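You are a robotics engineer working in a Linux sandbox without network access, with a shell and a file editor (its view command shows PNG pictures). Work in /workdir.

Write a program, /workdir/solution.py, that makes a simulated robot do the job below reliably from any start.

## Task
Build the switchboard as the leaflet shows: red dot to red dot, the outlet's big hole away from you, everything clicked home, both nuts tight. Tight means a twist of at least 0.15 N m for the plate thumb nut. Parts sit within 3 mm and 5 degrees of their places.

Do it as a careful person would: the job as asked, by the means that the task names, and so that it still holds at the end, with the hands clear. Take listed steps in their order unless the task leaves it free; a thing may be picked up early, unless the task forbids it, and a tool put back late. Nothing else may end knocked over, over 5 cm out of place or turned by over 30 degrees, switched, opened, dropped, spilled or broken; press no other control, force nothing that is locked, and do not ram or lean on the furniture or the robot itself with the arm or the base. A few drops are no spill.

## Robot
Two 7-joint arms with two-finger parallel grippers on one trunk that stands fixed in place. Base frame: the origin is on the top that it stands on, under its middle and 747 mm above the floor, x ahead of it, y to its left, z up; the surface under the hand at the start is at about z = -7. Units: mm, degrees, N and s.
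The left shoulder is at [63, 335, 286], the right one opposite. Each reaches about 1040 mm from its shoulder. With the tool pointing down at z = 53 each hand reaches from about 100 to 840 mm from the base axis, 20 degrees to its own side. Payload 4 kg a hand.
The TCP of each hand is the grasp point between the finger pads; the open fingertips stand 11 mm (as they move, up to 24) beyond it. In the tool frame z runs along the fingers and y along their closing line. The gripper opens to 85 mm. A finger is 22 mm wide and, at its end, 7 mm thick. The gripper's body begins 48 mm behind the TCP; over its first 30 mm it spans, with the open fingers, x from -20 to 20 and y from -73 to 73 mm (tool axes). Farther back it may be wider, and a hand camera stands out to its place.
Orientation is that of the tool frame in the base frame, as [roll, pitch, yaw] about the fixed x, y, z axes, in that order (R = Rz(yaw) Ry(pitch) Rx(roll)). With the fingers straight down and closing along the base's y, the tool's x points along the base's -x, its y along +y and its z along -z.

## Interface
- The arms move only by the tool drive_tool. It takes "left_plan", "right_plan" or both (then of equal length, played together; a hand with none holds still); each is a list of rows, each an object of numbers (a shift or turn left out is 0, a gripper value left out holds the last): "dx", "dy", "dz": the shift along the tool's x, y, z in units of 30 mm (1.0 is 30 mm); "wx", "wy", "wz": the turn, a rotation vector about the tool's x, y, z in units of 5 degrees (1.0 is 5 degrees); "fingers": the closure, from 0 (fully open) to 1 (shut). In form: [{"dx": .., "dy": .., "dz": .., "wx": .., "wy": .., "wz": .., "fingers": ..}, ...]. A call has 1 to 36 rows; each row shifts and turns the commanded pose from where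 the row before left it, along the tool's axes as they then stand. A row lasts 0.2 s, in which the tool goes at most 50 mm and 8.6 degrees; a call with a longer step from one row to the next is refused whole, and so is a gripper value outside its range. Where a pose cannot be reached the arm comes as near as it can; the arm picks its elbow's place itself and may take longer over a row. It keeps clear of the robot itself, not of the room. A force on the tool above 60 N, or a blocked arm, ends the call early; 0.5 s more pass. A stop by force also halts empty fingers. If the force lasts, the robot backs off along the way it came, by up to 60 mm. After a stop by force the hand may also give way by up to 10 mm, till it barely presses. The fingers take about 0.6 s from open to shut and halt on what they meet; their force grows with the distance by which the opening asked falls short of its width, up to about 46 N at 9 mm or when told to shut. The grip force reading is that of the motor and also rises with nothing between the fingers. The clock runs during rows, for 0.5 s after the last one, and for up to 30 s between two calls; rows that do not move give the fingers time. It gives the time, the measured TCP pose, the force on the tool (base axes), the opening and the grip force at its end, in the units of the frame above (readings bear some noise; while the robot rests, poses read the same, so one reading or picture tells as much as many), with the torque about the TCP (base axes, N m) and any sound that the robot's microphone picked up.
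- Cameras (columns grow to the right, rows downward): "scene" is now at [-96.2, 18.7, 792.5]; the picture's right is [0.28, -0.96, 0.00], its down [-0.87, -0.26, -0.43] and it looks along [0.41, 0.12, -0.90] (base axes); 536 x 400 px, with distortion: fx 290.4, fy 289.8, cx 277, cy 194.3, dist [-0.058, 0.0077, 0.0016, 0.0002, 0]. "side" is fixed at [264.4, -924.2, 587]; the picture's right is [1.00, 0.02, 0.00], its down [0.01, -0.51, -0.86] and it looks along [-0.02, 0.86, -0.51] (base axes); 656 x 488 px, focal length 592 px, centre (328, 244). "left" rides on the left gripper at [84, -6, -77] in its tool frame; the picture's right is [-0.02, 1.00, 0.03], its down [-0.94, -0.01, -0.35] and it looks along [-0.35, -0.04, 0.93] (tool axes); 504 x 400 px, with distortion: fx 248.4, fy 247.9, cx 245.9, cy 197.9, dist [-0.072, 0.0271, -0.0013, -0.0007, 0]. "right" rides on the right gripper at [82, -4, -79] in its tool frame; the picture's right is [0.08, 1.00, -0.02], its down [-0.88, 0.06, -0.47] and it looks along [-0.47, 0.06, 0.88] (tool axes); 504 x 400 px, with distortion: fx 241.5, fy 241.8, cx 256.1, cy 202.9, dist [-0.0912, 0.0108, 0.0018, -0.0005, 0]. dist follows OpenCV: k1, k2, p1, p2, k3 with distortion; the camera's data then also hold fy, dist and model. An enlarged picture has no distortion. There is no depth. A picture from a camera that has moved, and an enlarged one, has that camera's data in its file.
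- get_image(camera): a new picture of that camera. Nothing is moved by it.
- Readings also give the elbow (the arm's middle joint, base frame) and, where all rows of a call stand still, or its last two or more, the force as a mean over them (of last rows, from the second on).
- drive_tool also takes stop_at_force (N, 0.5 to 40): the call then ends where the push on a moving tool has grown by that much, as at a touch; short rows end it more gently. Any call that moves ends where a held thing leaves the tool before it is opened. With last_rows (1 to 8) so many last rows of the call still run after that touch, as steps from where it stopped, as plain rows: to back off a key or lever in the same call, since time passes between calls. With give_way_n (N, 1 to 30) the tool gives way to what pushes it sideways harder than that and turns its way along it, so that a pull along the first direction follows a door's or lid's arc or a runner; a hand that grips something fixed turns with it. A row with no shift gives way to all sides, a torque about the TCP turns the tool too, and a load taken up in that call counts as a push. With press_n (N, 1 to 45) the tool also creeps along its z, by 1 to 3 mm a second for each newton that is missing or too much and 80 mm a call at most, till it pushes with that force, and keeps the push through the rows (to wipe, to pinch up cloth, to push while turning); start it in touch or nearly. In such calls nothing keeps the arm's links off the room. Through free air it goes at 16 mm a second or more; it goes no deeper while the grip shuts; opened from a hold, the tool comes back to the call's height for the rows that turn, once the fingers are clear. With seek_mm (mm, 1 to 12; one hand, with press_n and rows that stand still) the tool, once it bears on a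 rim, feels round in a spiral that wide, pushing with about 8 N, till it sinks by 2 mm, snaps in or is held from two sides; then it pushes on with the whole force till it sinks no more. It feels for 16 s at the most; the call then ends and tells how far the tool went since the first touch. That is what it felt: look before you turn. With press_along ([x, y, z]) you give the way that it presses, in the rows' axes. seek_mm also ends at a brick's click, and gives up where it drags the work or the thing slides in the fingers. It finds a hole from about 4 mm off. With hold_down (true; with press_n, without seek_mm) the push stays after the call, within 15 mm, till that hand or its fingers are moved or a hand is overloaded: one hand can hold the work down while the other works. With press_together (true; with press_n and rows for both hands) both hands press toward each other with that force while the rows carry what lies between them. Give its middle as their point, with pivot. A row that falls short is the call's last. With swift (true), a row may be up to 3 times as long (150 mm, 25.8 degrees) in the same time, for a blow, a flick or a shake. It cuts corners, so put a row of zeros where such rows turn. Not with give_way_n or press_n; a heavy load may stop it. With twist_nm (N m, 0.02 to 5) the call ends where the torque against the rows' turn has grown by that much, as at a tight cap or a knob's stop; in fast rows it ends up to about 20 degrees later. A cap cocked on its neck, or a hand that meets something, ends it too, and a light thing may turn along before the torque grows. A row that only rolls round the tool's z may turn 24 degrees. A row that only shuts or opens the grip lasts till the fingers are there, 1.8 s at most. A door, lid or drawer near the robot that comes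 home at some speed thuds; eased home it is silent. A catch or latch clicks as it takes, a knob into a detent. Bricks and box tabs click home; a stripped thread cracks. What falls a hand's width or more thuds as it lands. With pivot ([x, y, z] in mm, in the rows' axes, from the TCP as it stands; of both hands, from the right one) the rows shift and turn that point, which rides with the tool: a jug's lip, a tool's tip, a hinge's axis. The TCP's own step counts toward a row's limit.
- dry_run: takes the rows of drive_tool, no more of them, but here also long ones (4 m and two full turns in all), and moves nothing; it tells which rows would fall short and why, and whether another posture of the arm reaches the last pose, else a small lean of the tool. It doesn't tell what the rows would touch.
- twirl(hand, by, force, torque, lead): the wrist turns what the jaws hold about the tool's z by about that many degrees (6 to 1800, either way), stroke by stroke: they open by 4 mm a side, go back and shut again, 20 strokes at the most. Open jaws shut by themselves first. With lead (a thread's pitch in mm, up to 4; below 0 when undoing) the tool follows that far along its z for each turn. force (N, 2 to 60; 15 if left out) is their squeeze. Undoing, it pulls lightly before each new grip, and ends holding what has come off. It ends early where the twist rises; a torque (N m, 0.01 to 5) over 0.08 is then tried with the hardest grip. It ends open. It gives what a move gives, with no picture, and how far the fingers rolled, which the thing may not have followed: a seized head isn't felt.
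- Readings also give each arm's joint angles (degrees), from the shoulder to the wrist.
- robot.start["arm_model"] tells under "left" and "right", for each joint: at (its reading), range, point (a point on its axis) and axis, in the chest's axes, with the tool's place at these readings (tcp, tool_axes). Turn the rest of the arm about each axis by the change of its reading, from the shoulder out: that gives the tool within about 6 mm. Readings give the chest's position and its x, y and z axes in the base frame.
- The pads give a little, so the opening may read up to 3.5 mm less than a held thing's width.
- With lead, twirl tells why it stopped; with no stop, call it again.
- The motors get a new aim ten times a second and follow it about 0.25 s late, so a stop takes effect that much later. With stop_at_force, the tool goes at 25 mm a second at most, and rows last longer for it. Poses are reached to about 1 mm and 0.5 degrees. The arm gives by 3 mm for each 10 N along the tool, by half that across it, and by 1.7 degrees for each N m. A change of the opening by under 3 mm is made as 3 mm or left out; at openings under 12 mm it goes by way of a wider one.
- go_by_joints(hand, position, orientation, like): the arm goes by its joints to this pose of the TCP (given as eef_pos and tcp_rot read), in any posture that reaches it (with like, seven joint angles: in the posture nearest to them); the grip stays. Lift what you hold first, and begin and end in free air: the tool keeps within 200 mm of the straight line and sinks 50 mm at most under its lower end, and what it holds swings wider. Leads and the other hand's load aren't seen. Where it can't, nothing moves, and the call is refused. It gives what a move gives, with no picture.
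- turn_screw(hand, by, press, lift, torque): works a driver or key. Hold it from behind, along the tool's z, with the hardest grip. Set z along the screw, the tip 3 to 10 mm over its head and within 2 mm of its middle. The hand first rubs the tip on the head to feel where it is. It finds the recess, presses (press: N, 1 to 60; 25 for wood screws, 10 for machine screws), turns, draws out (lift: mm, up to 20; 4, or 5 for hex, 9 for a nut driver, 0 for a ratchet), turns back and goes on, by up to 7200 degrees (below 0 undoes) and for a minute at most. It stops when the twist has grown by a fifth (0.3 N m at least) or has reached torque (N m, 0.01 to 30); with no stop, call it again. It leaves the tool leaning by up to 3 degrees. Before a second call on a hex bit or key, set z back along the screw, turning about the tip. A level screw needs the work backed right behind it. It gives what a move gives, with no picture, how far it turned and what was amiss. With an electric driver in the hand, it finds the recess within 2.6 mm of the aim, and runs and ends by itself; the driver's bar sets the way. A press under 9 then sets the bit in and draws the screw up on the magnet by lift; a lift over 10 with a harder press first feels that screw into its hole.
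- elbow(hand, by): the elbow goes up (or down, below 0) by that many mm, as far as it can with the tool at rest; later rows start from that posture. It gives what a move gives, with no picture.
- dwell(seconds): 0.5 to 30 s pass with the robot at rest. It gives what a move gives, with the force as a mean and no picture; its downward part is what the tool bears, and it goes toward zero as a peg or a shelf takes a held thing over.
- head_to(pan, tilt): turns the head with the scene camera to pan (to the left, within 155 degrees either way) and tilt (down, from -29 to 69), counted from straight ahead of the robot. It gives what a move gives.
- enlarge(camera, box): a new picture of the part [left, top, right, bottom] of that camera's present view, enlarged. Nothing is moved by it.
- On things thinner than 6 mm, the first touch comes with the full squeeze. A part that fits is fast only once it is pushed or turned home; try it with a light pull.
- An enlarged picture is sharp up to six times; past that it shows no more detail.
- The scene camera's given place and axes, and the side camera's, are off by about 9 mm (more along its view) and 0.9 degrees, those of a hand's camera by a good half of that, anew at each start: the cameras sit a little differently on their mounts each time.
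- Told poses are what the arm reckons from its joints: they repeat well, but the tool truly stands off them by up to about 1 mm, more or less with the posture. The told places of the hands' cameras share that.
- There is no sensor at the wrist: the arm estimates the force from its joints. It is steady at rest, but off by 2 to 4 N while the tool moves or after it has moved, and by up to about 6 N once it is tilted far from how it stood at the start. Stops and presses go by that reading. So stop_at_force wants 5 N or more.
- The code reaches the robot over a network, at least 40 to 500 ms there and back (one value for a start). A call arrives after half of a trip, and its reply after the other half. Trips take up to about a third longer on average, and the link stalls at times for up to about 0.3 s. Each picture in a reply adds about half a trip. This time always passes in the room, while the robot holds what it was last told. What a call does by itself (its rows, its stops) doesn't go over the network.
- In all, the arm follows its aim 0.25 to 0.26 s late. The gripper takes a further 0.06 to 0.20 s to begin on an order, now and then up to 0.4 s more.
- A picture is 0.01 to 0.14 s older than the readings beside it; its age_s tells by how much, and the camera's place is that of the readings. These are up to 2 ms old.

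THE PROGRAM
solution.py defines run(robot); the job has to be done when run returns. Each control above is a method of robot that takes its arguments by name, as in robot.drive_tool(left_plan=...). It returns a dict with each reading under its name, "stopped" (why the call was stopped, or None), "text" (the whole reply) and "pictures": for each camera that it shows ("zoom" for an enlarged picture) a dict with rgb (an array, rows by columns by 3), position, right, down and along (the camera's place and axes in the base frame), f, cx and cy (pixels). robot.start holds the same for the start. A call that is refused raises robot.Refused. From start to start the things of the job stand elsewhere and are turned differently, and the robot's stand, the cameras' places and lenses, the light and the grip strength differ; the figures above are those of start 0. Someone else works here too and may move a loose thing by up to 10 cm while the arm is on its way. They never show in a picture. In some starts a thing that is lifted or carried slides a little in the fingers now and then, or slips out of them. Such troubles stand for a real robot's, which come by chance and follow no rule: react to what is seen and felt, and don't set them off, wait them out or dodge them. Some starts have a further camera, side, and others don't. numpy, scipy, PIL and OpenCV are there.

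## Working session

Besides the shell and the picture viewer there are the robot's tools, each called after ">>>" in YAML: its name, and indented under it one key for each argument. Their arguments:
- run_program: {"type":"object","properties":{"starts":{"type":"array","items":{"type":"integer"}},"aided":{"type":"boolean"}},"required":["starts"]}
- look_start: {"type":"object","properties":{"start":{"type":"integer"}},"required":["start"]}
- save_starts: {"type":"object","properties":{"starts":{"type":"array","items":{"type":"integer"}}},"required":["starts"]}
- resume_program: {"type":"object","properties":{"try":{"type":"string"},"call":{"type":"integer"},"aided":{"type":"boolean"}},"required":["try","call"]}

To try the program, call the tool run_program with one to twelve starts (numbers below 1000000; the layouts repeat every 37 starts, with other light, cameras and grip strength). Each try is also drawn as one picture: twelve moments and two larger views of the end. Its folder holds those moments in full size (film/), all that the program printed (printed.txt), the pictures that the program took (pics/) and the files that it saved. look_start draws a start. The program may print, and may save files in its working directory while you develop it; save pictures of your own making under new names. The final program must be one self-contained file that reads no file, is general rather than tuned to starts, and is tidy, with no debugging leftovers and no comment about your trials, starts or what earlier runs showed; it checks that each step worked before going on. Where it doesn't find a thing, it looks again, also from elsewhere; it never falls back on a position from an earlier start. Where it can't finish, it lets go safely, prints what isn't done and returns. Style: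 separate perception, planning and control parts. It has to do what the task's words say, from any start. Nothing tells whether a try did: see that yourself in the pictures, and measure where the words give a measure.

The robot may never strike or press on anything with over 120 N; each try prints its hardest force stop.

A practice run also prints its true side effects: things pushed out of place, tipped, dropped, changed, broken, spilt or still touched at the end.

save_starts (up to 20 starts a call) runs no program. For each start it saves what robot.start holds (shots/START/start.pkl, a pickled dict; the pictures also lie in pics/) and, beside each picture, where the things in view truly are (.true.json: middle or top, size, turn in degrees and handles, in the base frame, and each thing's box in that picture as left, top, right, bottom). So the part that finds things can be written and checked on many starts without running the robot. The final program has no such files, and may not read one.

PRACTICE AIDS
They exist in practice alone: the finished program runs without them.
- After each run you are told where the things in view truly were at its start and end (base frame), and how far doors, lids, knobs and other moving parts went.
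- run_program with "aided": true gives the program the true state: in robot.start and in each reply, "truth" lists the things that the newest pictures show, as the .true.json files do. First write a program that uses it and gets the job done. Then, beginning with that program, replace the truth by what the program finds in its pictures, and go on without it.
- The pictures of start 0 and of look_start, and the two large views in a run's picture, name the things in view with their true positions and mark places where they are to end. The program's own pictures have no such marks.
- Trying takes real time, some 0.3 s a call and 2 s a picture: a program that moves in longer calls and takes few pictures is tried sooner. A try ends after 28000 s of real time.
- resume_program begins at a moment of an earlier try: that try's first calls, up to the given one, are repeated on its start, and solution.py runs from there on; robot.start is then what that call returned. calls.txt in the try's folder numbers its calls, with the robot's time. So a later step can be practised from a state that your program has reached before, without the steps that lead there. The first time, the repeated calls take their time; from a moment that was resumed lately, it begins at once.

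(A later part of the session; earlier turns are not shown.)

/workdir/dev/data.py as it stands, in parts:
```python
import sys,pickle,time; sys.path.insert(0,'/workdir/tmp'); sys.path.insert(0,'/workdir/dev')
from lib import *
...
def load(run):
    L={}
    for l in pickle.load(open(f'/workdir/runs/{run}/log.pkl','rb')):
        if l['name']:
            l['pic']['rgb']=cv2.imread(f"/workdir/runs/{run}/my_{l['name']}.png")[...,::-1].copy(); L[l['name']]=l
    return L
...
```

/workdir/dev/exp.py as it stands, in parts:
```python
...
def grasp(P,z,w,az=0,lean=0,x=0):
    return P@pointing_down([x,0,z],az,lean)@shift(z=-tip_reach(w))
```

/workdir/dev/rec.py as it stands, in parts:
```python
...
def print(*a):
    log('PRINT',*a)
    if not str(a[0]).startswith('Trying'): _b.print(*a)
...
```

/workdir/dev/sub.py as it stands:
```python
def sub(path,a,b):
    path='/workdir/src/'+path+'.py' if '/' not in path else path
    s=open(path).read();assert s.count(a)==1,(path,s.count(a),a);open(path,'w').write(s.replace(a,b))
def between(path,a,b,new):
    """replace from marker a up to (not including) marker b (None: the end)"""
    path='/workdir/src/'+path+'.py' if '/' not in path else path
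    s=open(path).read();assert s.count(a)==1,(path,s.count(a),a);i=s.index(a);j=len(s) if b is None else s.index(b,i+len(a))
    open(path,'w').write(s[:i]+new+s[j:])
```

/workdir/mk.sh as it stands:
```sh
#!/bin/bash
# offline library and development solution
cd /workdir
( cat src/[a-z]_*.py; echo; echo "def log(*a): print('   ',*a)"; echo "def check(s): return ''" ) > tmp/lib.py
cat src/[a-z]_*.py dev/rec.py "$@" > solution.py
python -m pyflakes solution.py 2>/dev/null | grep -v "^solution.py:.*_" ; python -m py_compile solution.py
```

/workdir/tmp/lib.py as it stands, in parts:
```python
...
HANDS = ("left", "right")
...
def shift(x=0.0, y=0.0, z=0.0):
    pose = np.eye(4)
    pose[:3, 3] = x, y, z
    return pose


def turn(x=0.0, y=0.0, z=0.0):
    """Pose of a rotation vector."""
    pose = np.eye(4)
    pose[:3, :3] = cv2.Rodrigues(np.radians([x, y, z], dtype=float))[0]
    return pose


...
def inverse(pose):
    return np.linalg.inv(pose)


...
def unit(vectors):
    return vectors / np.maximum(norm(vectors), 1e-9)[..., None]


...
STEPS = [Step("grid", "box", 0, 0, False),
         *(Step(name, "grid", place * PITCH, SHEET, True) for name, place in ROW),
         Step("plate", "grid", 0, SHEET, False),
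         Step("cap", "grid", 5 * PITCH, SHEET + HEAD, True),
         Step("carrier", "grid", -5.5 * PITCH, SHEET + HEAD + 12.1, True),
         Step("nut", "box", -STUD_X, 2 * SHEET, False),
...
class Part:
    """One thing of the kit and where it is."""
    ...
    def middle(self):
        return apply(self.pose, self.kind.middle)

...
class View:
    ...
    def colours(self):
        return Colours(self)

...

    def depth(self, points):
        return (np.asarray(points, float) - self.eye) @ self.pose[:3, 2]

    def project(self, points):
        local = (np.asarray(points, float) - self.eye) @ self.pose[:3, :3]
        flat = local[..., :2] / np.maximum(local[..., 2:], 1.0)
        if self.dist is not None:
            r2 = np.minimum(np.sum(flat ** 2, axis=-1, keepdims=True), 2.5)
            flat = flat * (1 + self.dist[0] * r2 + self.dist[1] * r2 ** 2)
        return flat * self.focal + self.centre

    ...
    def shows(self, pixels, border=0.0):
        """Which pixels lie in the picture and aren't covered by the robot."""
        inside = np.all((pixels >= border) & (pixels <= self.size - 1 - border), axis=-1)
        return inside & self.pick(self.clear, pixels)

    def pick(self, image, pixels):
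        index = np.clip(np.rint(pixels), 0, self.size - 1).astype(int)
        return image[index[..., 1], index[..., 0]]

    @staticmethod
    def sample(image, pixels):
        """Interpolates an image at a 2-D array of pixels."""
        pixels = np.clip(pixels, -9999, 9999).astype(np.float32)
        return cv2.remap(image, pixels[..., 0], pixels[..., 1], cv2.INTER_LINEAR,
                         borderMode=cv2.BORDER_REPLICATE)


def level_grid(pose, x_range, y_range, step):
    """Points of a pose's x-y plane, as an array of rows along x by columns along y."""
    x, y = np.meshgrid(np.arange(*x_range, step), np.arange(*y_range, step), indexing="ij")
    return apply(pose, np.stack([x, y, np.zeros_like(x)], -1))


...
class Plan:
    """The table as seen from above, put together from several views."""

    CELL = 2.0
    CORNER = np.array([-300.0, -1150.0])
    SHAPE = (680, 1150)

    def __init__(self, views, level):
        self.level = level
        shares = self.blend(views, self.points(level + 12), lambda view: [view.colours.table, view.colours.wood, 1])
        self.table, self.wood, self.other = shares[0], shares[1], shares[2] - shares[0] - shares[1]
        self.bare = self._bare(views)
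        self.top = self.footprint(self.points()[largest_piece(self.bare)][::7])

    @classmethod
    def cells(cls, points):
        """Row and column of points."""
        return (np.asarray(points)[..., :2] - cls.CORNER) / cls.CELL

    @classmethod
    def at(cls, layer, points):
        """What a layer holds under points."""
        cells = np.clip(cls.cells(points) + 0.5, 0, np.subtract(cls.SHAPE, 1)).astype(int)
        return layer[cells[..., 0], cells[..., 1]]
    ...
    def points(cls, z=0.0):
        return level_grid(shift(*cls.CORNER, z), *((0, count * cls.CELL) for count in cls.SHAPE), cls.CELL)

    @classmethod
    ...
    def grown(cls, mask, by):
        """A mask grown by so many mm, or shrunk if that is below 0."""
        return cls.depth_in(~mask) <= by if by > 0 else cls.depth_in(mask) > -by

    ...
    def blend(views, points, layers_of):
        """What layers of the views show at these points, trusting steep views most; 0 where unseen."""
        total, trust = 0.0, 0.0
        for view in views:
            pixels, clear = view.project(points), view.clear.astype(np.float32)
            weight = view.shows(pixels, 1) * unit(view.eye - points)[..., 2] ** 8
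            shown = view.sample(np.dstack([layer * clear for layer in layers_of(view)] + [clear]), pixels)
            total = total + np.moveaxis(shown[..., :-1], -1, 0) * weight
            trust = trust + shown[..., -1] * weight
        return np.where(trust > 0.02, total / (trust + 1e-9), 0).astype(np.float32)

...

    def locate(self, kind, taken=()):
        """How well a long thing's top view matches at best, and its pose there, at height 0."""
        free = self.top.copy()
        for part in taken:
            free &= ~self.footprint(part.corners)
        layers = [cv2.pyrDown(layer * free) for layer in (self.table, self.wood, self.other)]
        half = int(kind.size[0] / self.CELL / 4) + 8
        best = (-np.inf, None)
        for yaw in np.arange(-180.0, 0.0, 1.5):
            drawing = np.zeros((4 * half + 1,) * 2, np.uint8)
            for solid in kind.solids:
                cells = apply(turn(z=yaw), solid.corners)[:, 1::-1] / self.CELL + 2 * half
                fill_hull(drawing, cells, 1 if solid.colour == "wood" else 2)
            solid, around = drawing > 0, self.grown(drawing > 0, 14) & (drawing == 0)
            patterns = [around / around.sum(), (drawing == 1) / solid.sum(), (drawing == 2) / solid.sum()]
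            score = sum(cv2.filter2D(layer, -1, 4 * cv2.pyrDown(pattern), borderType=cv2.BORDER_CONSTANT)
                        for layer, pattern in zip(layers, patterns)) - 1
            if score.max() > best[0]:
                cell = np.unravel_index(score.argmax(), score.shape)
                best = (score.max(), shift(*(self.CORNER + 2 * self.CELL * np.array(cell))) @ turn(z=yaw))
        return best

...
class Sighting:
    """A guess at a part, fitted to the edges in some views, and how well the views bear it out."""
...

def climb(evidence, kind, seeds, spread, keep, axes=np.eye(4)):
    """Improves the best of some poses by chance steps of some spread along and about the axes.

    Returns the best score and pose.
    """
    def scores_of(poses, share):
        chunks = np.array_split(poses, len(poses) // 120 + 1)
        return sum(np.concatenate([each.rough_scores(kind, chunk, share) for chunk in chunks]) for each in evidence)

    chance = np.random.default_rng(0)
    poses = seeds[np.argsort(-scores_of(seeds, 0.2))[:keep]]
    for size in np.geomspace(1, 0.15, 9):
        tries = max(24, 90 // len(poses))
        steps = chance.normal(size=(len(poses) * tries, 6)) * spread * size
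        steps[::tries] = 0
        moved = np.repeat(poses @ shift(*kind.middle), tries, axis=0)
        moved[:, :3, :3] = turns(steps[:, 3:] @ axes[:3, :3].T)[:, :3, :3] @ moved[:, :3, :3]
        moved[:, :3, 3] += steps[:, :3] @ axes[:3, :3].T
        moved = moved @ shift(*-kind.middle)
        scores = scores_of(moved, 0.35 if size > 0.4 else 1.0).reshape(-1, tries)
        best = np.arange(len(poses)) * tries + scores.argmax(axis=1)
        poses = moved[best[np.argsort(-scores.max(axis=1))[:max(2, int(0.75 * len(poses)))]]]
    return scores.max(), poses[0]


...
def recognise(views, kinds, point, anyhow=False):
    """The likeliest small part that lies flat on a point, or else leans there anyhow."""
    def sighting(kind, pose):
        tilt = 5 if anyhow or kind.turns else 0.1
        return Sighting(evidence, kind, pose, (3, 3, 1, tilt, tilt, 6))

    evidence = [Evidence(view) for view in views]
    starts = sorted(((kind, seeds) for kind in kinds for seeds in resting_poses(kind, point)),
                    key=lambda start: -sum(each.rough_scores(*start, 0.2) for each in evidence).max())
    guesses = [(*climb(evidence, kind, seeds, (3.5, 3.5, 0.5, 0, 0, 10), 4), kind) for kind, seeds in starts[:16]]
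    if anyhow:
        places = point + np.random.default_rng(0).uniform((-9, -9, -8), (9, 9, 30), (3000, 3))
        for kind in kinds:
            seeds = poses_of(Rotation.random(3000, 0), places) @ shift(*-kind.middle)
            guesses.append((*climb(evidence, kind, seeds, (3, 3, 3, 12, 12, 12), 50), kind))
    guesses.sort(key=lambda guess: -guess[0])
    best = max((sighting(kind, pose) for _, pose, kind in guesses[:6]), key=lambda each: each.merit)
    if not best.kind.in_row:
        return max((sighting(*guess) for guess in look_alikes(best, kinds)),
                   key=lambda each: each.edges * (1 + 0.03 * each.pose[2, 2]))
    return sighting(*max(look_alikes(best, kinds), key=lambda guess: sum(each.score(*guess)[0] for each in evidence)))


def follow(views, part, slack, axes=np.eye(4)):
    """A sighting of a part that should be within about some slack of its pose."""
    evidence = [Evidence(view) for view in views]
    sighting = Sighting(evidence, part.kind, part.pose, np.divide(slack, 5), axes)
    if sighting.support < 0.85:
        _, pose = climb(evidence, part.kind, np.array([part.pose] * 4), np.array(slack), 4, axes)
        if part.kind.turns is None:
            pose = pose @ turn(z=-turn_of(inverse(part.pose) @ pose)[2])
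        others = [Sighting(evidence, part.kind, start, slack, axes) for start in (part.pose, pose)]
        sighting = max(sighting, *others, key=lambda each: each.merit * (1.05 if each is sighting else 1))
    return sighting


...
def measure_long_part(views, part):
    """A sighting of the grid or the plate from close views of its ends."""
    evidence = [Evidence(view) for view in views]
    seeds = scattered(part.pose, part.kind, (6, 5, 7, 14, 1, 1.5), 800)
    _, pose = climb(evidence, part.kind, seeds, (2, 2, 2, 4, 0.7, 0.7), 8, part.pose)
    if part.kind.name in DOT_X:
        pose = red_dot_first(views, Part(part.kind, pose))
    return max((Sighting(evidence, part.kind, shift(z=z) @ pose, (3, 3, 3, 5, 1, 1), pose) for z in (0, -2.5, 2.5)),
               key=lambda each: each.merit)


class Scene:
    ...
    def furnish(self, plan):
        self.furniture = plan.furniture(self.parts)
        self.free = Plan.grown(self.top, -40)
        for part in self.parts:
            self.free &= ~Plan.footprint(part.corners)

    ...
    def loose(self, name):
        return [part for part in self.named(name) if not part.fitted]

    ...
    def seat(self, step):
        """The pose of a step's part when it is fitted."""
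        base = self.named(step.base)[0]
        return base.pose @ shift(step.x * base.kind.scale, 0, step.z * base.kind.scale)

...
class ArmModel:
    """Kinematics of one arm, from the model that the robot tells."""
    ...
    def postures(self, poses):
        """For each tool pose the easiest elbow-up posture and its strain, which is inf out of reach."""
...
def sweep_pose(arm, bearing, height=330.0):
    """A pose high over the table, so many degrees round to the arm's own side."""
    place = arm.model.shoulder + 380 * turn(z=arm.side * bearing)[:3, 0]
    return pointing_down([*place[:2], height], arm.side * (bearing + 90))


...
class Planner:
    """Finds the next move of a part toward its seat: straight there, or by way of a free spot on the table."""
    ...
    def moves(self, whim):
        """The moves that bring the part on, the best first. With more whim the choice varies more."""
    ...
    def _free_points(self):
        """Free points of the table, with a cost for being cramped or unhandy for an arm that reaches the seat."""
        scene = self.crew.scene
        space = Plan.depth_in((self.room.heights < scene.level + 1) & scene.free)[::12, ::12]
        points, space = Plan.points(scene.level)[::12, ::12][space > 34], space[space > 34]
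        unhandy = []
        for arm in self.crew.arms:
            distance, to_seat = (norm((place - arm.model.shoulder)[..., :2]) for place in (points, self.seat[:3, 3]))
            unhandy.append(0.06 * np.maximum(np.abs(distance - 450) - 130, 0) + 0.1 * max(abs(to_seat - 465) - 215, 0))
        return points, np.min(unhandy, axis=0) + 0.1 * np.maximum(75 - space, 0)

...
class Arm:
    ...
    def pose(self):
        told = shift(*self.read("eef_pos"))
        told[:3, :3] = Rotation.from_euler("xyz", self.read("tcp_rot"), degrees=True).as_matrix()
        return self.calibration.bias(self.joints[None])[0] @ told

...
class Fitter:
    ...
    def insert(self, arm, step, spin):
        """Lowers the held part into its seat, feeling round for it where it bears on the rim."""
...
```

View /workdir/tmp/m.png

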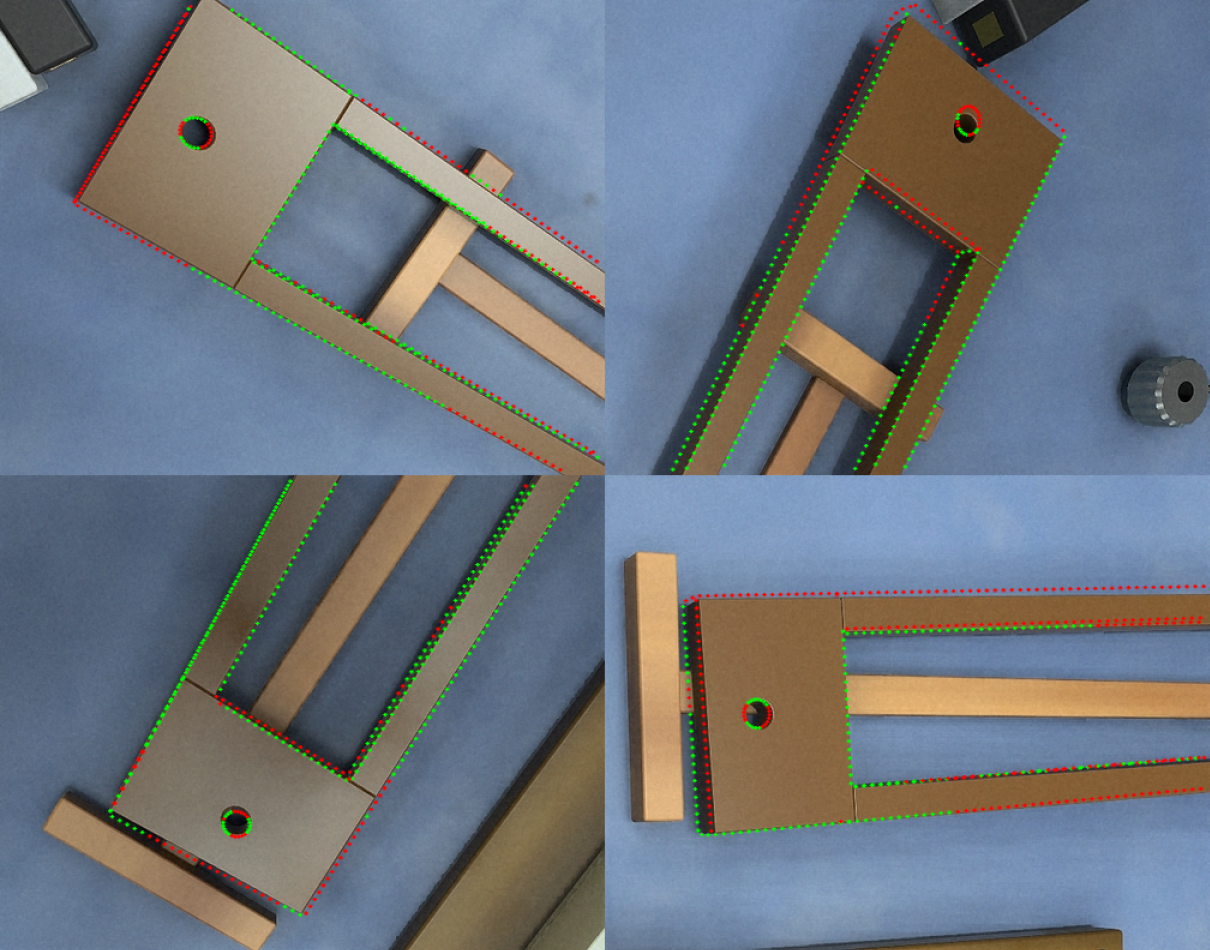

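```bash
cd /workdir && export OMP_NUM_THREADS=1 OPENBLAS_NUM_THREADS=1 && python - <<'E'
import sys;sys.path.insert(0,'/workdir/dev')
from sub import *
between('g_recognise','''    return max((Sighting(evidence, part.kind, shift(z=z) @ pose''',None,'''    best = Sighting(evidence, part.kind, pose, (3, 3, 3, 5, 1, 1), pose)
    for z, pitch in itertools.product((-2, 2, -4, 4), (-0.6, 0.6)):
        if best.support < 0.88:
            start = best.pose @ shift(z=z) @ turn(y=pitch)
            best = best_of(best, Sighting(evidence, part.kind, start, (3, 3, 3, 5, 1, 1), pose))
    return best
''')
sub('g_recognise','''def climb(''','''def best_of(*sightings):
    return max(sightings, key=lambda sighting: sighting.merit)


def climb(''')
sub('g_recognise','''max((sighting(kind, pose) for _, pose, kind in guesses[:6]), key=lambda each: each.merit)''','''best_of(*(sighting(kind, pose) for _, pose, kind in guesses[:6]))''')
between('g_recognise','''        others = [Sighting(''','''    return sighting''','''        sighting.merit *= 1.05
        return best_of(sighting, *(Sighting(evidence, part.kind, start, slack, axes) for start in (part.pose, pose)))
''')
between('f_survey','''        total, trust = 0.0, 0.0''','''    def locate(''','''        sums = None
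        for view in views:
            clear = view.clear.astype(np.float32)
            image = np.dstack([layer * clear for layer in layers_of(view)] + [clear])
            sums = np.zeros((*cls.SHAPE, image.shape[2]), np.float32) if sums is None else sums
            for rows in cls.BANDS:
                pixels = view.project(points[rows])
                weight = view.shows(pixels, 1) * unit(view.eye - points[rows])[..., 2] ** 8
                sums[rows] += view.sample(image, pixels) * weight[..., None]
            view.forget()
        *totals, trust = cv2.split(sums)
        return [np.where(trust > 0.02, total / (trust + 1e-9), 0) for total in totals]

    def _bare(self, views):
        """Where any view shows the bare table."""
        points = self.points(self.level)
        seen = np.zeros(self.SHAPE, bool)
        for view in views:
            table = ndimage.binary_erosion(view.colours.table > 0.7, np.ones((2, 2)))
            for rows in self.BANDS:
                pixels, steep = view.project(points[rows]), unit(view.eye - points[rows])[..., 2] > 0.45
                seen[rows] |= view.pick(table, pixels) & view.shows(pixels, 1) & steep
            view.forget()
        return self.grown(self.grown(seen, -4), 4)

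''')
sub('f_survey','''    @staticmethod
    def blend(views''','''    @classmethod
    def blend(cls, views''')
sub('f_survey','''    SHAPE = (680, 1150)
''','''    SHAPE = (680, 1150)
    BANDS = [np.s_[row:row + 40] for row in range(0, 680, 40)]
''')
sub('f_survey','''        return level_grid(shift(*cls.CORNER, z), *((0, count * cls.CELL) for count in cls.SHAPE), cls.CELL)
''','''        x, y = np.indices(cls.SHAPE, np.float32) * cls.CELL + cls.CORNER[:, None, None]
        return np.dstack([x, y, np.full_like(x, z)])
''')
sub('f_survey','np.array([-300.0, -1150.0])','np.float32([-300, -1150])')
sub('c_view','''    def depth(self''','''    def forget(self):
        """Frees the memory of the colours, which can be worked out again."""
        vars(self).pop("colours", None)

    def depth(self''')
E
./mk.sh; (python dev/t21.py 9 > tmp/a.txt 2>&1 &  python dev/t21.py 3 > tmp/b.txt 2>&1; wait); cat tmp/a.txt tmp/b.txt
cat > dev/mon.sh <<'E'
#!/bin/bash
while true; do echo "$(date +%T) $(free -m | awk '/Mem/{print $3}') $(ps -eo rss,pcpu,comm --sort=-rss | awk 'NR>1&&NR<14&&$1>50000{printf "%d/%d ",$1/1024,$2}')"; sleep 15; done >> /workdir/tmp/mon.txt
E
chmod +x dev/mon.sh; nohup setsid dev/mon.sh >/dev/null 2>&1 &
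```

```text
   grid m 0.82 s 0.93 [-0.41 -0.33 -0.67] -0.4 0.0 0
   plate m 0.49 s 0.84 [-0.95 -0.94 -0.86] 179.8 0.3 0
9 out3:0.85 reg6:0.85 swi5:0.84 swi3:0.84 swi2:0.84 swi2:0.84 fus4:0.84 ind4:0.83 swi6:0.83 bel1:0.82 car4:0.71 cap3:0.71 nut3:0.68 nut5:0.65 XX[787   6]:0.51 XX[457 380]:0.45 XX[786 -53]:0.41 gri8:0.41 XX[439 212]:0.4 XX[798  51]:0.4 XX[452 314]:0.4 XX[765 -22]:0.4 XX[292 290]:0.39 XX[ 243 -116]:0.39 MISSED [] 14 3 294
   grid m 0.80 s 0.95 [0.09 0.35 0.08] 0.2 0.2 0
   plate m 0.44 s 0.68 [-0.36  2.17  2.08] -179.5 2.6 1
3 reg3:0.85 swi4:0.85 swi4:0.85 out3:0.85 swi5:0.85 swi2:0.85 swi3:0.84 fus5:0.84 ind5:0.83 bel7:0.83 car2:0.81 cap2:0.74 nut5:0.66 nut5:0.63 XX[ 121 -259]:0.52 XX[798   9]:0.49 XX[180 524]:0.49 XX[130 538]:0.48 XX[141 573]:0.46 XX[188 560]:0.45 XX[436 314]:0.45 XX[839 365]:0.44 XX[ 136 -309]:0.44 XX[805  50]:0.43 MISSED [] 15 3 291
```

```bash
cd /workdir && export OMP_NUM_THREADS=1 OPENBLAS_NUM_THREADS=1 && sed -e '/^    sc.furnish(P);t1/,$d' dev/t21.py > dev/t23.py && cat >> dev/t23.py <<'E'
    sc.furnish(P);del V,S,E,L,W
    sc.parts+=[Part(sc.kinds[n],p) for n,p,_ in pickle.load(open(f'tmp/rec{s}.pkl','rb'))]
    import types;st=pickle.load(open(f'runs/017_start{s}/start.pkl','rb'));arms=[]
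    class A: pass
    for h,sd in zip(HANDS,(1,-1)):
        a=A();a.name=h;a.side=sd;a.model=ArmModel(st['arm_model'][h],shift(*st['chest position']));a.joints=a.model.postures(sweep_pose(a,20)[None])[0][0];arms.append(a)
    crew=types.SimpleNamespace(arms=arms,scene=sc,working=None)
    for step in STEPS:
        if not sc.loose(step.name): continue
        p=sc.loose(step.name)[0];o=f'{step.name} {p.middle[:2].astype(int)}'
        for k in range(5):
            t0=time.time();m=next(Planner(crew,p,sc.seat(step)).moves(0),None)
            if not m: o+=' NONE';break
            g=m.place@inverse(m.grasp.within);lean=lambda t:round(np.degrees(np.arctan2(t[2,0],-t[2,2])))
            o+=f' | {m.arm.name[0]} c{m.cost:.0f} w{m.grasp.width:.0f}/{m.grasp.opening:.0f} {lean(m.grasp.pose)}>{lean(g)} {"" if m.final else m.place[:2,3].astype(int)} {time.time()-t0:.1f}s';p.pose=m.place;crew.working=m.arm;m.arm.joints=m.arm.model.postures(g[None])[0][0]
            if m.final: break
        p.pose=sc.seat(step);p.fitted=True;print(o)
    print(sc.box.pose[:2,3],resource.getrusage(0).ru_maxrss//1024)
E
(python dev/t23.py 9 2 > tmp/a.txt 2>&1 &  python dev/t23.py 3 8 > tmp/b.txt 2>&1; wait); cat tmp/a.txt tmp/b.txt
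```

```text
   grid m 0.82 s 0.93 [-0.41 -0.33 -0.67] -0.4 0.0 0
   plate m 0.49 s 0.84 [-0.95 -0.94 -0.86] 179.8 0.3 0
grid [448 274] | l c5 w53/73 11>11  0.1s
fuse [195  35] | r c38 w38/58 -28>-28 [109 121] 1.3s | r c9 w38/58 -28>62 [ 60 122] 2.4s | r c2 w38/58 0>0  0.0s
indicator [99 18] | r c44 w31/51 -11>-11 [ 60 122] 2.0s | r c10 w38/58 -28>62 [ 36 146] 2.6s | r c2 w38/58 0>0  0.0s
outlet [303 323] | r c5 w38/58 -11>-11  0.1s
switch [ 179 -385] | l c12 w38/58 -28>62 [ 156 -166] 1.9s | l c3 w38/58 0>0  0.0s
switch [  56 -148] | l c27 w38/58 0>0 [ 131 -189] 0.8s | l c9 w38/58 -28>62 [ 156 -190] 1.6s | l c3 w38/58 0>0  0.0s
switch [217 225] | r c46 w33/46 -11>-12 [155 194] 0.5s | r c11 w38/58 -28>62 [156 170] 1.3s | r c2 w38/58 0>0  0.0s
switch [392 359] | r c11 w38/58 -28>64 [372 410] 2.3s | l c6 w38/58 0>0  0.0s
switch [372 597] | l c11 w38/58 -21>66 [348 602] 2.5s | l c3 w38/58 0>0  0.0s
bell push [197 438] | r c12 w38/58 -28>63 [132 170] 1.8s | r c2 w38/58 0>0  0.0s
regulator [ 249 -151] | l c3 w38/58 0>0  0.0s
plate [ 491 -286] | r c3 w57/77 0>0  0.1s
cap [299 496] | l c6 w25/45 0>-1  0.2s
carrier [451  31] | l c10 w29/49 -21>62 [ 612 -166] 2.3s | r c3 w29/49 0>0  0.0s
nut [145 -89] | l c5 w21/41 0>-4  0.1s
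[282.59  85.44] 295
   grid m 0.80 s 0.93 [ 0.25 -0.25  0.14] -0.2 1.6 2
   plate m 0.50 s 0.96 [ 0.29 -0.57 -0.39] -179.7 1.3 1
grid [416 -18] | r c3 w58/78 0>1  0.1s
fuse [ 254 -238] | l c13 w41/61 -28>62 [ 204 -166] 2.0s | l c5 w41/61 11>11  0.0s
indicator [401 794] | l c13 w41/61 -28>62 [324 770] 1.1s | l c5 w41/61 11>11  0.0s
outlet [136 509] | l c7 w41/61 -21>-21  0.0s
switch [ 298 -114] | l c11 w41/61 -28>61 [ 468 -214] 2.0s | r c4 w41/61 0>0  0.0s
switch [180 378] | r c37 w41/61 0>0 [131 195] 0.9s | l c12 w41/61 -28>62 [132 170] 1.7s | r c3 w41/61 0>0  0.0s
switch [332 544] | l c15 w41/61 -28>62 [324 722] 1.2s | l c6 w41/61 11>11  0.0s
switch [288 630] | l c11 w41/61 -28>62 [300 602] 1.6s | l c6 w41/61 -11>-11  0.0s
switch [119 638] | l c11 w41/61 -28>63 [156 650] 1.2s | l c7 w41/61 11>11  0.0s
bell push [307 -33] | l c10 w41/61 -28>62 [276 -70] 1.6s | l c5 w41/61 0>0  0.0s
regulator [124  24] | r c5 w41/61 -11>-11  0.0s
plate [443 480] | l c8 w62/82 -21>-21  0.1s
carrier [ 140 -239] | l c12 w31/51 -21>65 [ 132 -166] 2.0s | l c4 w31/51 0>0  0.0s
[296.56 264.84] 303
   grid m 0.80 s 0.95 [0.09 0.35 0.08] 0.2 0.2 0
   plate m 0.44 s 0.68 [-0.36  2.17  2.08] -179.5 2.6 1
grid [440 345] | l c6 w59/79 11>11  0.1s
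fuse [ 266 -119] | l c29 w42/62 0>0 [ 250 -142] 2.1s | l c10 w42/62 -28>62 [ 252 -142] 2.2s | l c5 w42/62 0>0  0.0s
indicator [519 390] | l c11 w42/62 -28>62 [444 626] 1.9s | l c5 w42/62 0>0  0.0s
outlet [ 149 -279] | l c8 w42/62 -11>-12  0.0s
switch [168 138] | r c13 w42/62 -28>61 [ 36 122] 1.8s | r c2 w42/62 0>0  0.0s
switch [158 408] | l c38 w42/62 -28>-24 [109 650] 0.6s | l c12 w42/62 -28>62 [108 650] 1.1s | l c5 w42/62 11>11  0.0s
switch [289 426] | l c34 w42/62 -28>-28 [347 459] 1.1s | l c14 w42/62 -33>57 [348 458] 1.4s | l c5 w42/62 -11>-11  0.0s
switch [265 491] | l c11 w42/62 -28>61 [348 506] 0.9s | l c5 w42/62 -11>-11  0.0s
switch [310 613] | l c11 w42/62 -28>61 [300 626] 1.5s | l c5 w42/62 0>0  0.0s
bell push [ 385 -342] | r c14 w42/55 -28>62 [ 396 -382] 1.4s | r c4 w42/62 0>0  0.0s
regulator [158 550] | l c10 w42/62 -21>-21  0.0s
plate [ 399 -109] | l c4 w64/84 0>-2  0.1s
cap [ 143 -135] | l c1 w28/48 0>-2  0.2s
carrier [105 186] | r c12 w32/52 -28>61 [ 12 122] 2.4s | r c4 w32/52 11>11  0.0s
nut [ 268 -255] | l c5 w23/43 0>-2  0.2s
nut [94 44] | r c6 w23/43 0>-1  0.1s
[289.8  168.12] 290
   grid m 0.80 s 0.97 [ 0.01  0.32 -0.36] -0.0 0.1 0
   plate m 0.50 s 0.91 [ 0.11 -0.66 -0.91] -179.8 0.2 0
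grid [480  34] | l c4 w60/80 0>0  0.1s
fuse [ 375 -554] | r c11 w43/63 -28>62 [ 372 -574] 1.4s | r c3 w43/63 0>0  0.0s
indicator [ 363 -727] | r c11 w43/63 -28>62 [ 324 -814] 1.4s | r c3 w43/63 0>0  0.0s
outlet [ 235 -224] | l c3 w43/63 0>0  0.0s
switch [ 196 -328] | l c29 w43/63 0>0 [  84 -165] 0.9s | l c11 w43/63 -28>62 [  84 -166] 2.0s | l c3 w43/63 0>0  0.0s
switch [363  21] | r c36 w43/63 -33>-33 [371  75] 1.4s | r c11 w43/63 -28>62 [180 122] 1.9s | r c5 w43/63 -11>-11  0.0s
switch [227  22] | l c11 w43/63 -28>62 [180  74] 1.7s | r c5 w43/63 0>0  0.0s
switch [ 24 142] | r c27 w43/63 0>-1 [ 61 146] 1.3s | r c9 w43/63 -28>62 [ 60 122] 2.0s | r c5 w43/63 0>0  0.0s
switch [219 226] | r c10 w43/63 -28>61 [180 170] 2.1s | r c4 w43/63 0>0  0.0s
bell push [281  95] | r c10 w43/63 -28>62 [300  98] 2.7s | r c5 w43/63 0>0  0.0s
regulator [93 -8] | r c7 w43/63 -11>-11  0.0s
plate [ 513 -456] | r c4 w65/85 0>0  0.1s
cap [ 371 -485] | r c4 w29/49 -11>-15  0.1s
carrier [ 568 -394] | r c10 w33/53 -21>60 [ 612 -430] 1.4s | r c1 w33/53 0>0  0.0s
nut [ 122 -391] | r c14 w24/44 62>60 [ 276 -574] 1.3s | r c5 w24/44 0>0  0.1s
nut [ 142 -233] | l c7 w24/44 0>-4 [180 -46] 2.2s | r c6 w24/44 0>0  0.2s
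[ 338.22 -227.97] 307
```

```bash
cd /workdir && python - <<'E'
import sys;sys.path.insert(0,'/workdir/dev')
from sub import *
sub('n_plan','''        return points, np.min(unhandy, axis=0) + 0.1 * np.maximum(75 - space, 0)''','''        cramped = 0.1 * np.maximum(75 - space, 0) + 0.04 * np.maximum(150 - points[:, 0], 0)
        return points, np.min(unhandy, axis=0) + cramped''')
E
./mk.sh
```

```text
(no output)
```

>>> run_program:
  starts: [2,9]
  aided: true

```text
start 2: the program ran to its end; ended at 1515 s after 850 calls; force stops 0; side effects: none; picture: runs/018_start2/film.png
truly, at the start (base frame, mm): module grid middle [416.0, -18.0, 3.0], turned -108.0 degrees; face plate middle [443.0, 481.0, 6.0], turned 102.0 degrees; fuse module middle [254.0, -238.0, 3.0], turned -31.0 degrees; indicator module middle [401.0, 795.0, 3.0], turned 76.0 degrees; outlet module middle [135.0, 509.0, 7.0], turned -88.0 degrees; switch module middle [298.0, -114.0, 3.0], turned 161.0 degrees; switch module middle [332.0, 544.0, 3.0], turned -25.0 degrees; switch module middle [180.0, 378.0, 3.0], turned -159.0 degrees; switch module middle [119.0, 639.0, 3.0], turned 153.0 degrees; switch module middle [288.0, 631.0, 3.0], turned 157.0 degrees; bell push module middle [307.0, -33.0, 3.0], turned 52.0 degrees; fan regulator module middle [124.0, 24.0, 13.0], turned -141.0 degrees; fuse carrier middle [140.0, -239.0, -1.0], turned -108.0 degrees; regulator cap middle [170.0, 149.0, 0.0], turned 102.0 degrees; plate thumb nut middle [202.0, -56.0, 0.0], turned -73.0 degrees; plate thumb nut middle [133.0, 284.0, 0.0], turned -40.0 degrees
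truly, at the end (base frame, mm): module grid middle [297.0, 266.0, 43.0], turned -96.0 degrees; face plate middle [443.0, 481.0, 6.0], turned 102.0 degrees; fuse module middle [254.0, -238.0, 3.0], turned -31.0 degrees; indicator module middle [401.0, 795.0, 3.0], turned 76.0 degrees; outlet module middle [135.0, 509.0, 7.0], turned -88.0 degrees; switch module middle [298.0, -114.0, 3.0], turned 161.0 degrees; switch module middle [332.0, 544.0, 3.0], turned -25.0 degrees; switch module middle [180.0, 378.0, 3.0], turned -159.0 degrees; switch module middle [119.0, 639.0, 3.0], turned 153.0 degrees; switch module middle [288.0, 631.0, 3.0], turned 157.0 degrees; bell push module middle [307.0, -33.0, 3.0], turned 52.0 degrees; fan regulator module middle [124.0, 24.0, 13.0], turned -141.0 degrees; fuse carrier middle [140.0, -239.0, -1.0], turned -108.0 degrees; regulator cap middle [170.0, 149.0, 0.0], turned 102.0 degrees; plate thumb nut middle [202.0, -56.0, 0.0], turned -73.0 degrees; plate thumb nut middle [133.0, 284.0, 0.0], turned -40.0 degrees
Not done: grid, fuse, indicator, outlet, switch, switch, switch, switch, switch, bell push, regulator, plate, cap, carrier, nut, nut

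start 9: the program ran to its end; ended at 8410 s after 3897 calls; force stops 0; side effects: none; picture: runs/018_start9/film.png
truly, at the start (base frame, mm): module grid middle [449.0, 275.0, 7.0], turned -95.0 degrees; face plate middle [492.0, -286.0, -3.0], turned 90.0 degrees; fuse module middle [196.0, 37.0, 4.0], turned 154.0 degrees; indicator module middle [100.0, 19.0, 4.0], turned -52.0 degrees; outlet module middle [303.0, 323.0, 7.0], turned 37.0 degrees; switch module middle [180.0, -385.0, 4.0], turned -137.0 degrees; switch module middle [217.0, 227.0, 4.0], turned 106.0 degrees; switch module middle [393.0, 359.0, 4.0], turned 24.0 degrees; switch module middle [373.0, 598.0, 4.0], turned -9.0 degrees; switch module middle [58.0, -148.0, 4.0], turned 120.0 degrees; bell push module middle [198.0, 438.0, 4.0], turned 104.0 degrees; fan regulator module middle [250.0, -151.0, 12.0], turned 123.0 degrees; fuse carrier middle [452.0, 32.0, 0.0], turned -117.0 degrees; regulator cap middle [300.0, 497.0, 0.0], turned -59.0 degrees; plate thumb nut middle [146.0, -89.0, 0.0], turned 160.0 degrees; plate thumb nut middle [139.0, 197.0, 0.0], turned 84.0 degrees
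truly, at the end (base frame, mm): module grid middle [282.0, 87.0, 40.0], turned -97.0 degrees; face plate middle [492.0, -286.0, -3.0], turned 90.0 degrees; fuse module middle [297.0, 209.0, 46.0], turned -97.0 degrees; indicator module middle [100.0, 19.0, 4.0], turned -52.0 degrees; outlet module middle [303.0, 323.0, 7.0], turned 37.0 degrees; switch module middle [180.0, -385.0, 4.0], turned -137.0 degrees; switch module middle [217.0, 227.0, 4.0], turned 106.0 degrees; switch module middle [393.0, 359.0, 4.0], turned 24.0 degrees; switch module middle [373.0, 598.0, 4.0], turned -9.0 degrees; switch module middle [58.0, -148.0, 4.0], turned 120.0 degrees; bell push module middle [198.0, 438.0, 4.0], turned 104.0 degrees; fan regulator module middle [250.0, -151.0, 12.0], turned 123.0 degrees; fuse carrier middle [452.0, 32.0, 0.0], turned -117.0 degrees; regulator cap middle [300.0, 497.0, 0.0], turned -59.0 degrees; plate thumb nut middle [146.0, -89.0, 0.0], turned 160.0 degrees; plate thumb nut middle [139.0, 197.0, 0.0], turned 84.0 degrees
Stopped: go_by_joints was refused: it found no way there; nothing moved.
Not done: fuse, indicator, outlet, switch, switch, switch, switch, switch, bell push, regulator, plate, cap, carrier, nut, nut
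```

```bash
cd /workdir; tail -n 3 tmp/mon.txt; sed -n 20,22p tmp/mon.txt; grep -v " mv \| odd " runs/018_start2/out.txt | head -70 | cut -c1-220
```

```text
[17 c7]  posture right [-17   9   3  79   0  91 -89] err [-0.2  0.4  0.1]
[24 c9]  posture left [-16   9   4  79   0  91 -89] err [-0.1  0.1  0. ]
[92 c54]  posture left [ 64  20  -1 125  11  58 -23] err [ 0.2 -0.5  0.2]
[102 c61]  posture left [-61  25   1 135 -15  47  17] err [-0.1  0.2 -0.1]
[116 c66]  posture left [ 68  26  -3 119  10  72 146] err [ 0.3 -0.3 -0.1]
[127 c73]  posture left [-45  23   0 137 -10  43 115] err [ 0.1  0.1 -0.2]
[140 c80]  posture left [-80  11   2 129 -19  61 -55] err [-0.   0.1 -0. ]
[154 c90] calib left 581 [ 0.9 -2.1 -1.4] [-0.5 -0.4  0.2] [  0 -17   1   0   0  -8   1] 2.57 0.23
[173 c96]  posture right [ 50  26   1  85 -23  80  70] err [ 0.1 -0.4  0.1]
[182 c100]  posture right [ 43  17   0 124 -41  32 -74] err [-0.3 -0.2  0.3]
[194 c105]  posture right [ 97  33  -2 102  34  54  68] err [0.1 0.2 0.6]
[238 c128]  posture right [ 89   9  -4 117  23  29 157] err [-0.   0.1  0. ]
[245 c135] calib right 670 [  0.7  -1.5 -11.1] [ 0.7  0.2 -0.6] [  0   1 -10   0   0  -1   2] 4.31 0.16
[278 c150] box [296.7 265.2  37.7] -96.52 1.0226 0.87
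[292 c153]  posture left [ 10  13  -1 106 -15  58  33] err [0.6 0.2 1.4]
[306 c160]  posture left [-86  10   4  91   0  79 -88] err [-0.6  0.4  1.6]
[316 c163]  posture right [ 11  13   0 134 -25  32  35] err [-0.2  0.6 -0. ]
[319 c167] note grid [416.7 -18.1   2.5] 2 m 0.79 s 0.81 T [ 0.7 -0.1 -0.5] tilt 2
[337 c171]  posture right [-86   9   4  91  -1  79 -88] err [ 0.3 -0.1 -0.3]
[347 c174]  posture left [-13  19   0 111 -24  59  27] err [0.5 0.1 1.5]
[357 c184] note plate [444.1 482.1   5.4] 2 m 0.50 s 0.90 T [ 1.1  1.1 -0.6] tilt 1
[368 c190] note indicator [401.5 796.6   2.3] 90 m 0.75 s 0.91 T [ 0.5  1.6 -0.7] tilt 90
[377 c193]  posture left [-49  12   2 120  18  59 -55] err [0.6 0.7 1. ]
[380 c197] note switch [120.  639.9   1.4] 90 m 0.80 s 0.98 T [ 1.   0.9 -1.6] tilt 90
[387 c203] note switch [288.9 632.1   2.8] 91 m 0.76 s 0.76 T [ 0.9  1.1 -0.2] tilt 90
[396 c209] note switch [332.9 545.2   2.1] 90 m 0.78 s 0.91 T [ 0.9  1.2 -0.9] tilt 90
[402 c215] note outlet [136.1 509.9   5.5] 0 m 0.81 s 0.96 T [ 1.1  0.9 -1.5] tilt 0
[413 c221]  posture left [ 22  24   0 114   6  60 -65] err [ 0.6 -0.3  1.3]
[413 c222] note switch [181.  377.9   1.2] 90 m 0.77 s 0.94 T [ 1.  -0.1 -1.8] tilt 90
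[420 c228] note nut [134.1 283.6  -1.7] 0 m 0.62 s 0.87 T [ 1.1 -0.4 -1.7] tilt 0
[428 c234] note cap [171.7 148.3  -1.1] 0 m 0.74 s 0.99 T [ 1.7 -0.7 -1.1] tilt 0
[435 c240] note regulator [125.1  23.3  11.9] 0 m 0.80 s 1.00 T [ 1.1 -0.7 -1.1] tilt 0
[442 c246] note bell push [308.1 -34.2   2.5] 90 m 0.77 s 0.97 T [ 1.1 -1.2 -0.5] tilt 90
[449 c252] note nut [202.  -57.5  -1.6] 0 m 0.64 s 0.95 T [-0.  -1.5 -1.6] tilt 0
[456 c258] note switch [ 298.4 -115.1    2.5] 90 m 0.75 s 0.98 T [ 0.4 -1.1 -0.5] tilt 90
[468 c261]  posture left [-85   9   6  91  -1  79 -88] err [-0.3  0.4  1.2]
[479 c267]  posture right [  6  36   1  88  -5  75 -90] err [0.1 0.5 0.3]
[479 c268] note fuse [ 253.7 -237.7    2.3] 88 m 0.79 s 0.87 T [-0.3  0.3 -0.7] tilt 90
[487 c274] note carrier [ 140.7 -238.9   -1.7] 82 m 0.79 s 0.96 T [ 0.7  0.1 -0.7] tilt 82
[487 c274] ADVANCE grid [416.7 -18.1   2.5] rss 247 cpu 42
[487 c274] move grid right 1.8 final lean 0 w 58 78 togo 0.0
[497 c277]  posture right [41 38  0 98  0 42 29] err [-0.5  0.5  0. ]
[497 c278] confirm [-1.4  0.5  0.4] [-0.  -0.1  0.5] m 0.79 s 0.91 T [-0.7  0.4 -0. ] tilt 2
[504 c282] grip -0.2 [-0.6  0.7  0.3] [-0.3 -1.3  3.6] 50.5
[512 c287] load [-0.4 -0.  -0.2] [ 0.  -0.2 -0. ] m 0.46 s 0.85 T [-1.2  0.  -0.4] tilt 1
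[512 c288] align box [-0.  -1.7  0.1] 0.24 0.84 205
[516 c292] trimmed [ 0.2 -0.1 26.8] [-0.1  0.3  0.1]
[521 c293]   .. stopped in row 20 (right hand): the force on the tool changed by as much as was asked; the commanded pose now lies on the row's line, as far along as the tool got
[521 c293] felt True [-0.4  0.5  1.3] [ 1.4 -2.   0. ] [0.2 0.2 0.1]
[523 c294] pressed [-0.5  0.7  0.9]
[545 c305]  posture right [-87   9   3  91   0  79 -89] err [ 0.6  0.4 -0.2]
[553 c311] verify grid True 3.3 1.9 m 0.72 s 0.92 T [ 0.3  0.1 -0.2] tilt 0
[553 c311] PRINT Trying again: the grid isn't home.
[556 c313] ADVANCE grid [297.3 266.1  42.8] rss 247 cpu 44
[560 c315] move grid right 2.9 final lean 0 w 58 78 togo 0.0
[574 c319]  posture right [67 55 -1 54  0 71 14] err [-1.3  0.3  0.5]
[574 c320] confirm [-1.1 -0.1  0. ] [ 0.  -0.   0.1] m 0.70 s 0.86 T [-0.8  0.1 -0.2] tilt 0
[584 c327] grip -0.2 [ 0.2 -0.   0.5] [-0.3 -2.7  1.6] 50.0
[586 c328] pressed [-0.7  1.   0.8]
[608 c339]  posture right [-88   9   3  91  -1  79 -88] err [0.7 0.6 0.5]
[615 c345] verify grid True 3.2 1.0 m 0.71 s 0.89 T [ 0.4 -0.3 -1. ] tilt 0
[615 c345] PRINT Trying again: the grid isn't home.
[618 c347] ADVANCE grid [297.4 265.7  42. ] rss 247 cpu 45
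[621 c349] move grid right 3.7 final lean 0 w 58 78 togo 0.0
[634 c353]  posture right [67 55  0 54  0 70 15] err [-0.8  0.2  0.3]
[634 c354] confirm [-1.2  0.4  0.8] [ 0.1 -0.   0.2] m 0.70 s 0.89 T [-0.8  0.1 -0.2] tilt 0
[644 c361] grip -0.2 [0.3 0.3 0.2] [ 0.6 -2.1  0.7] 49.9
[646 c362] pressed [-0.9  0.9  0.7]
[668 c373]  posture right [-87   9   3  91   0  78 -89] err [1.1 0.4 0.4]
[676 c379] verify grid True 3.1 1.8 m 0.72 s 0.94 T [ 0.6 -0.1 -0.4] tilt 0tail: cannot open 'tmp/mon.txt' for reading: No such file or directory
sed: can't read tmp/mon.txt: No such file or directory
```

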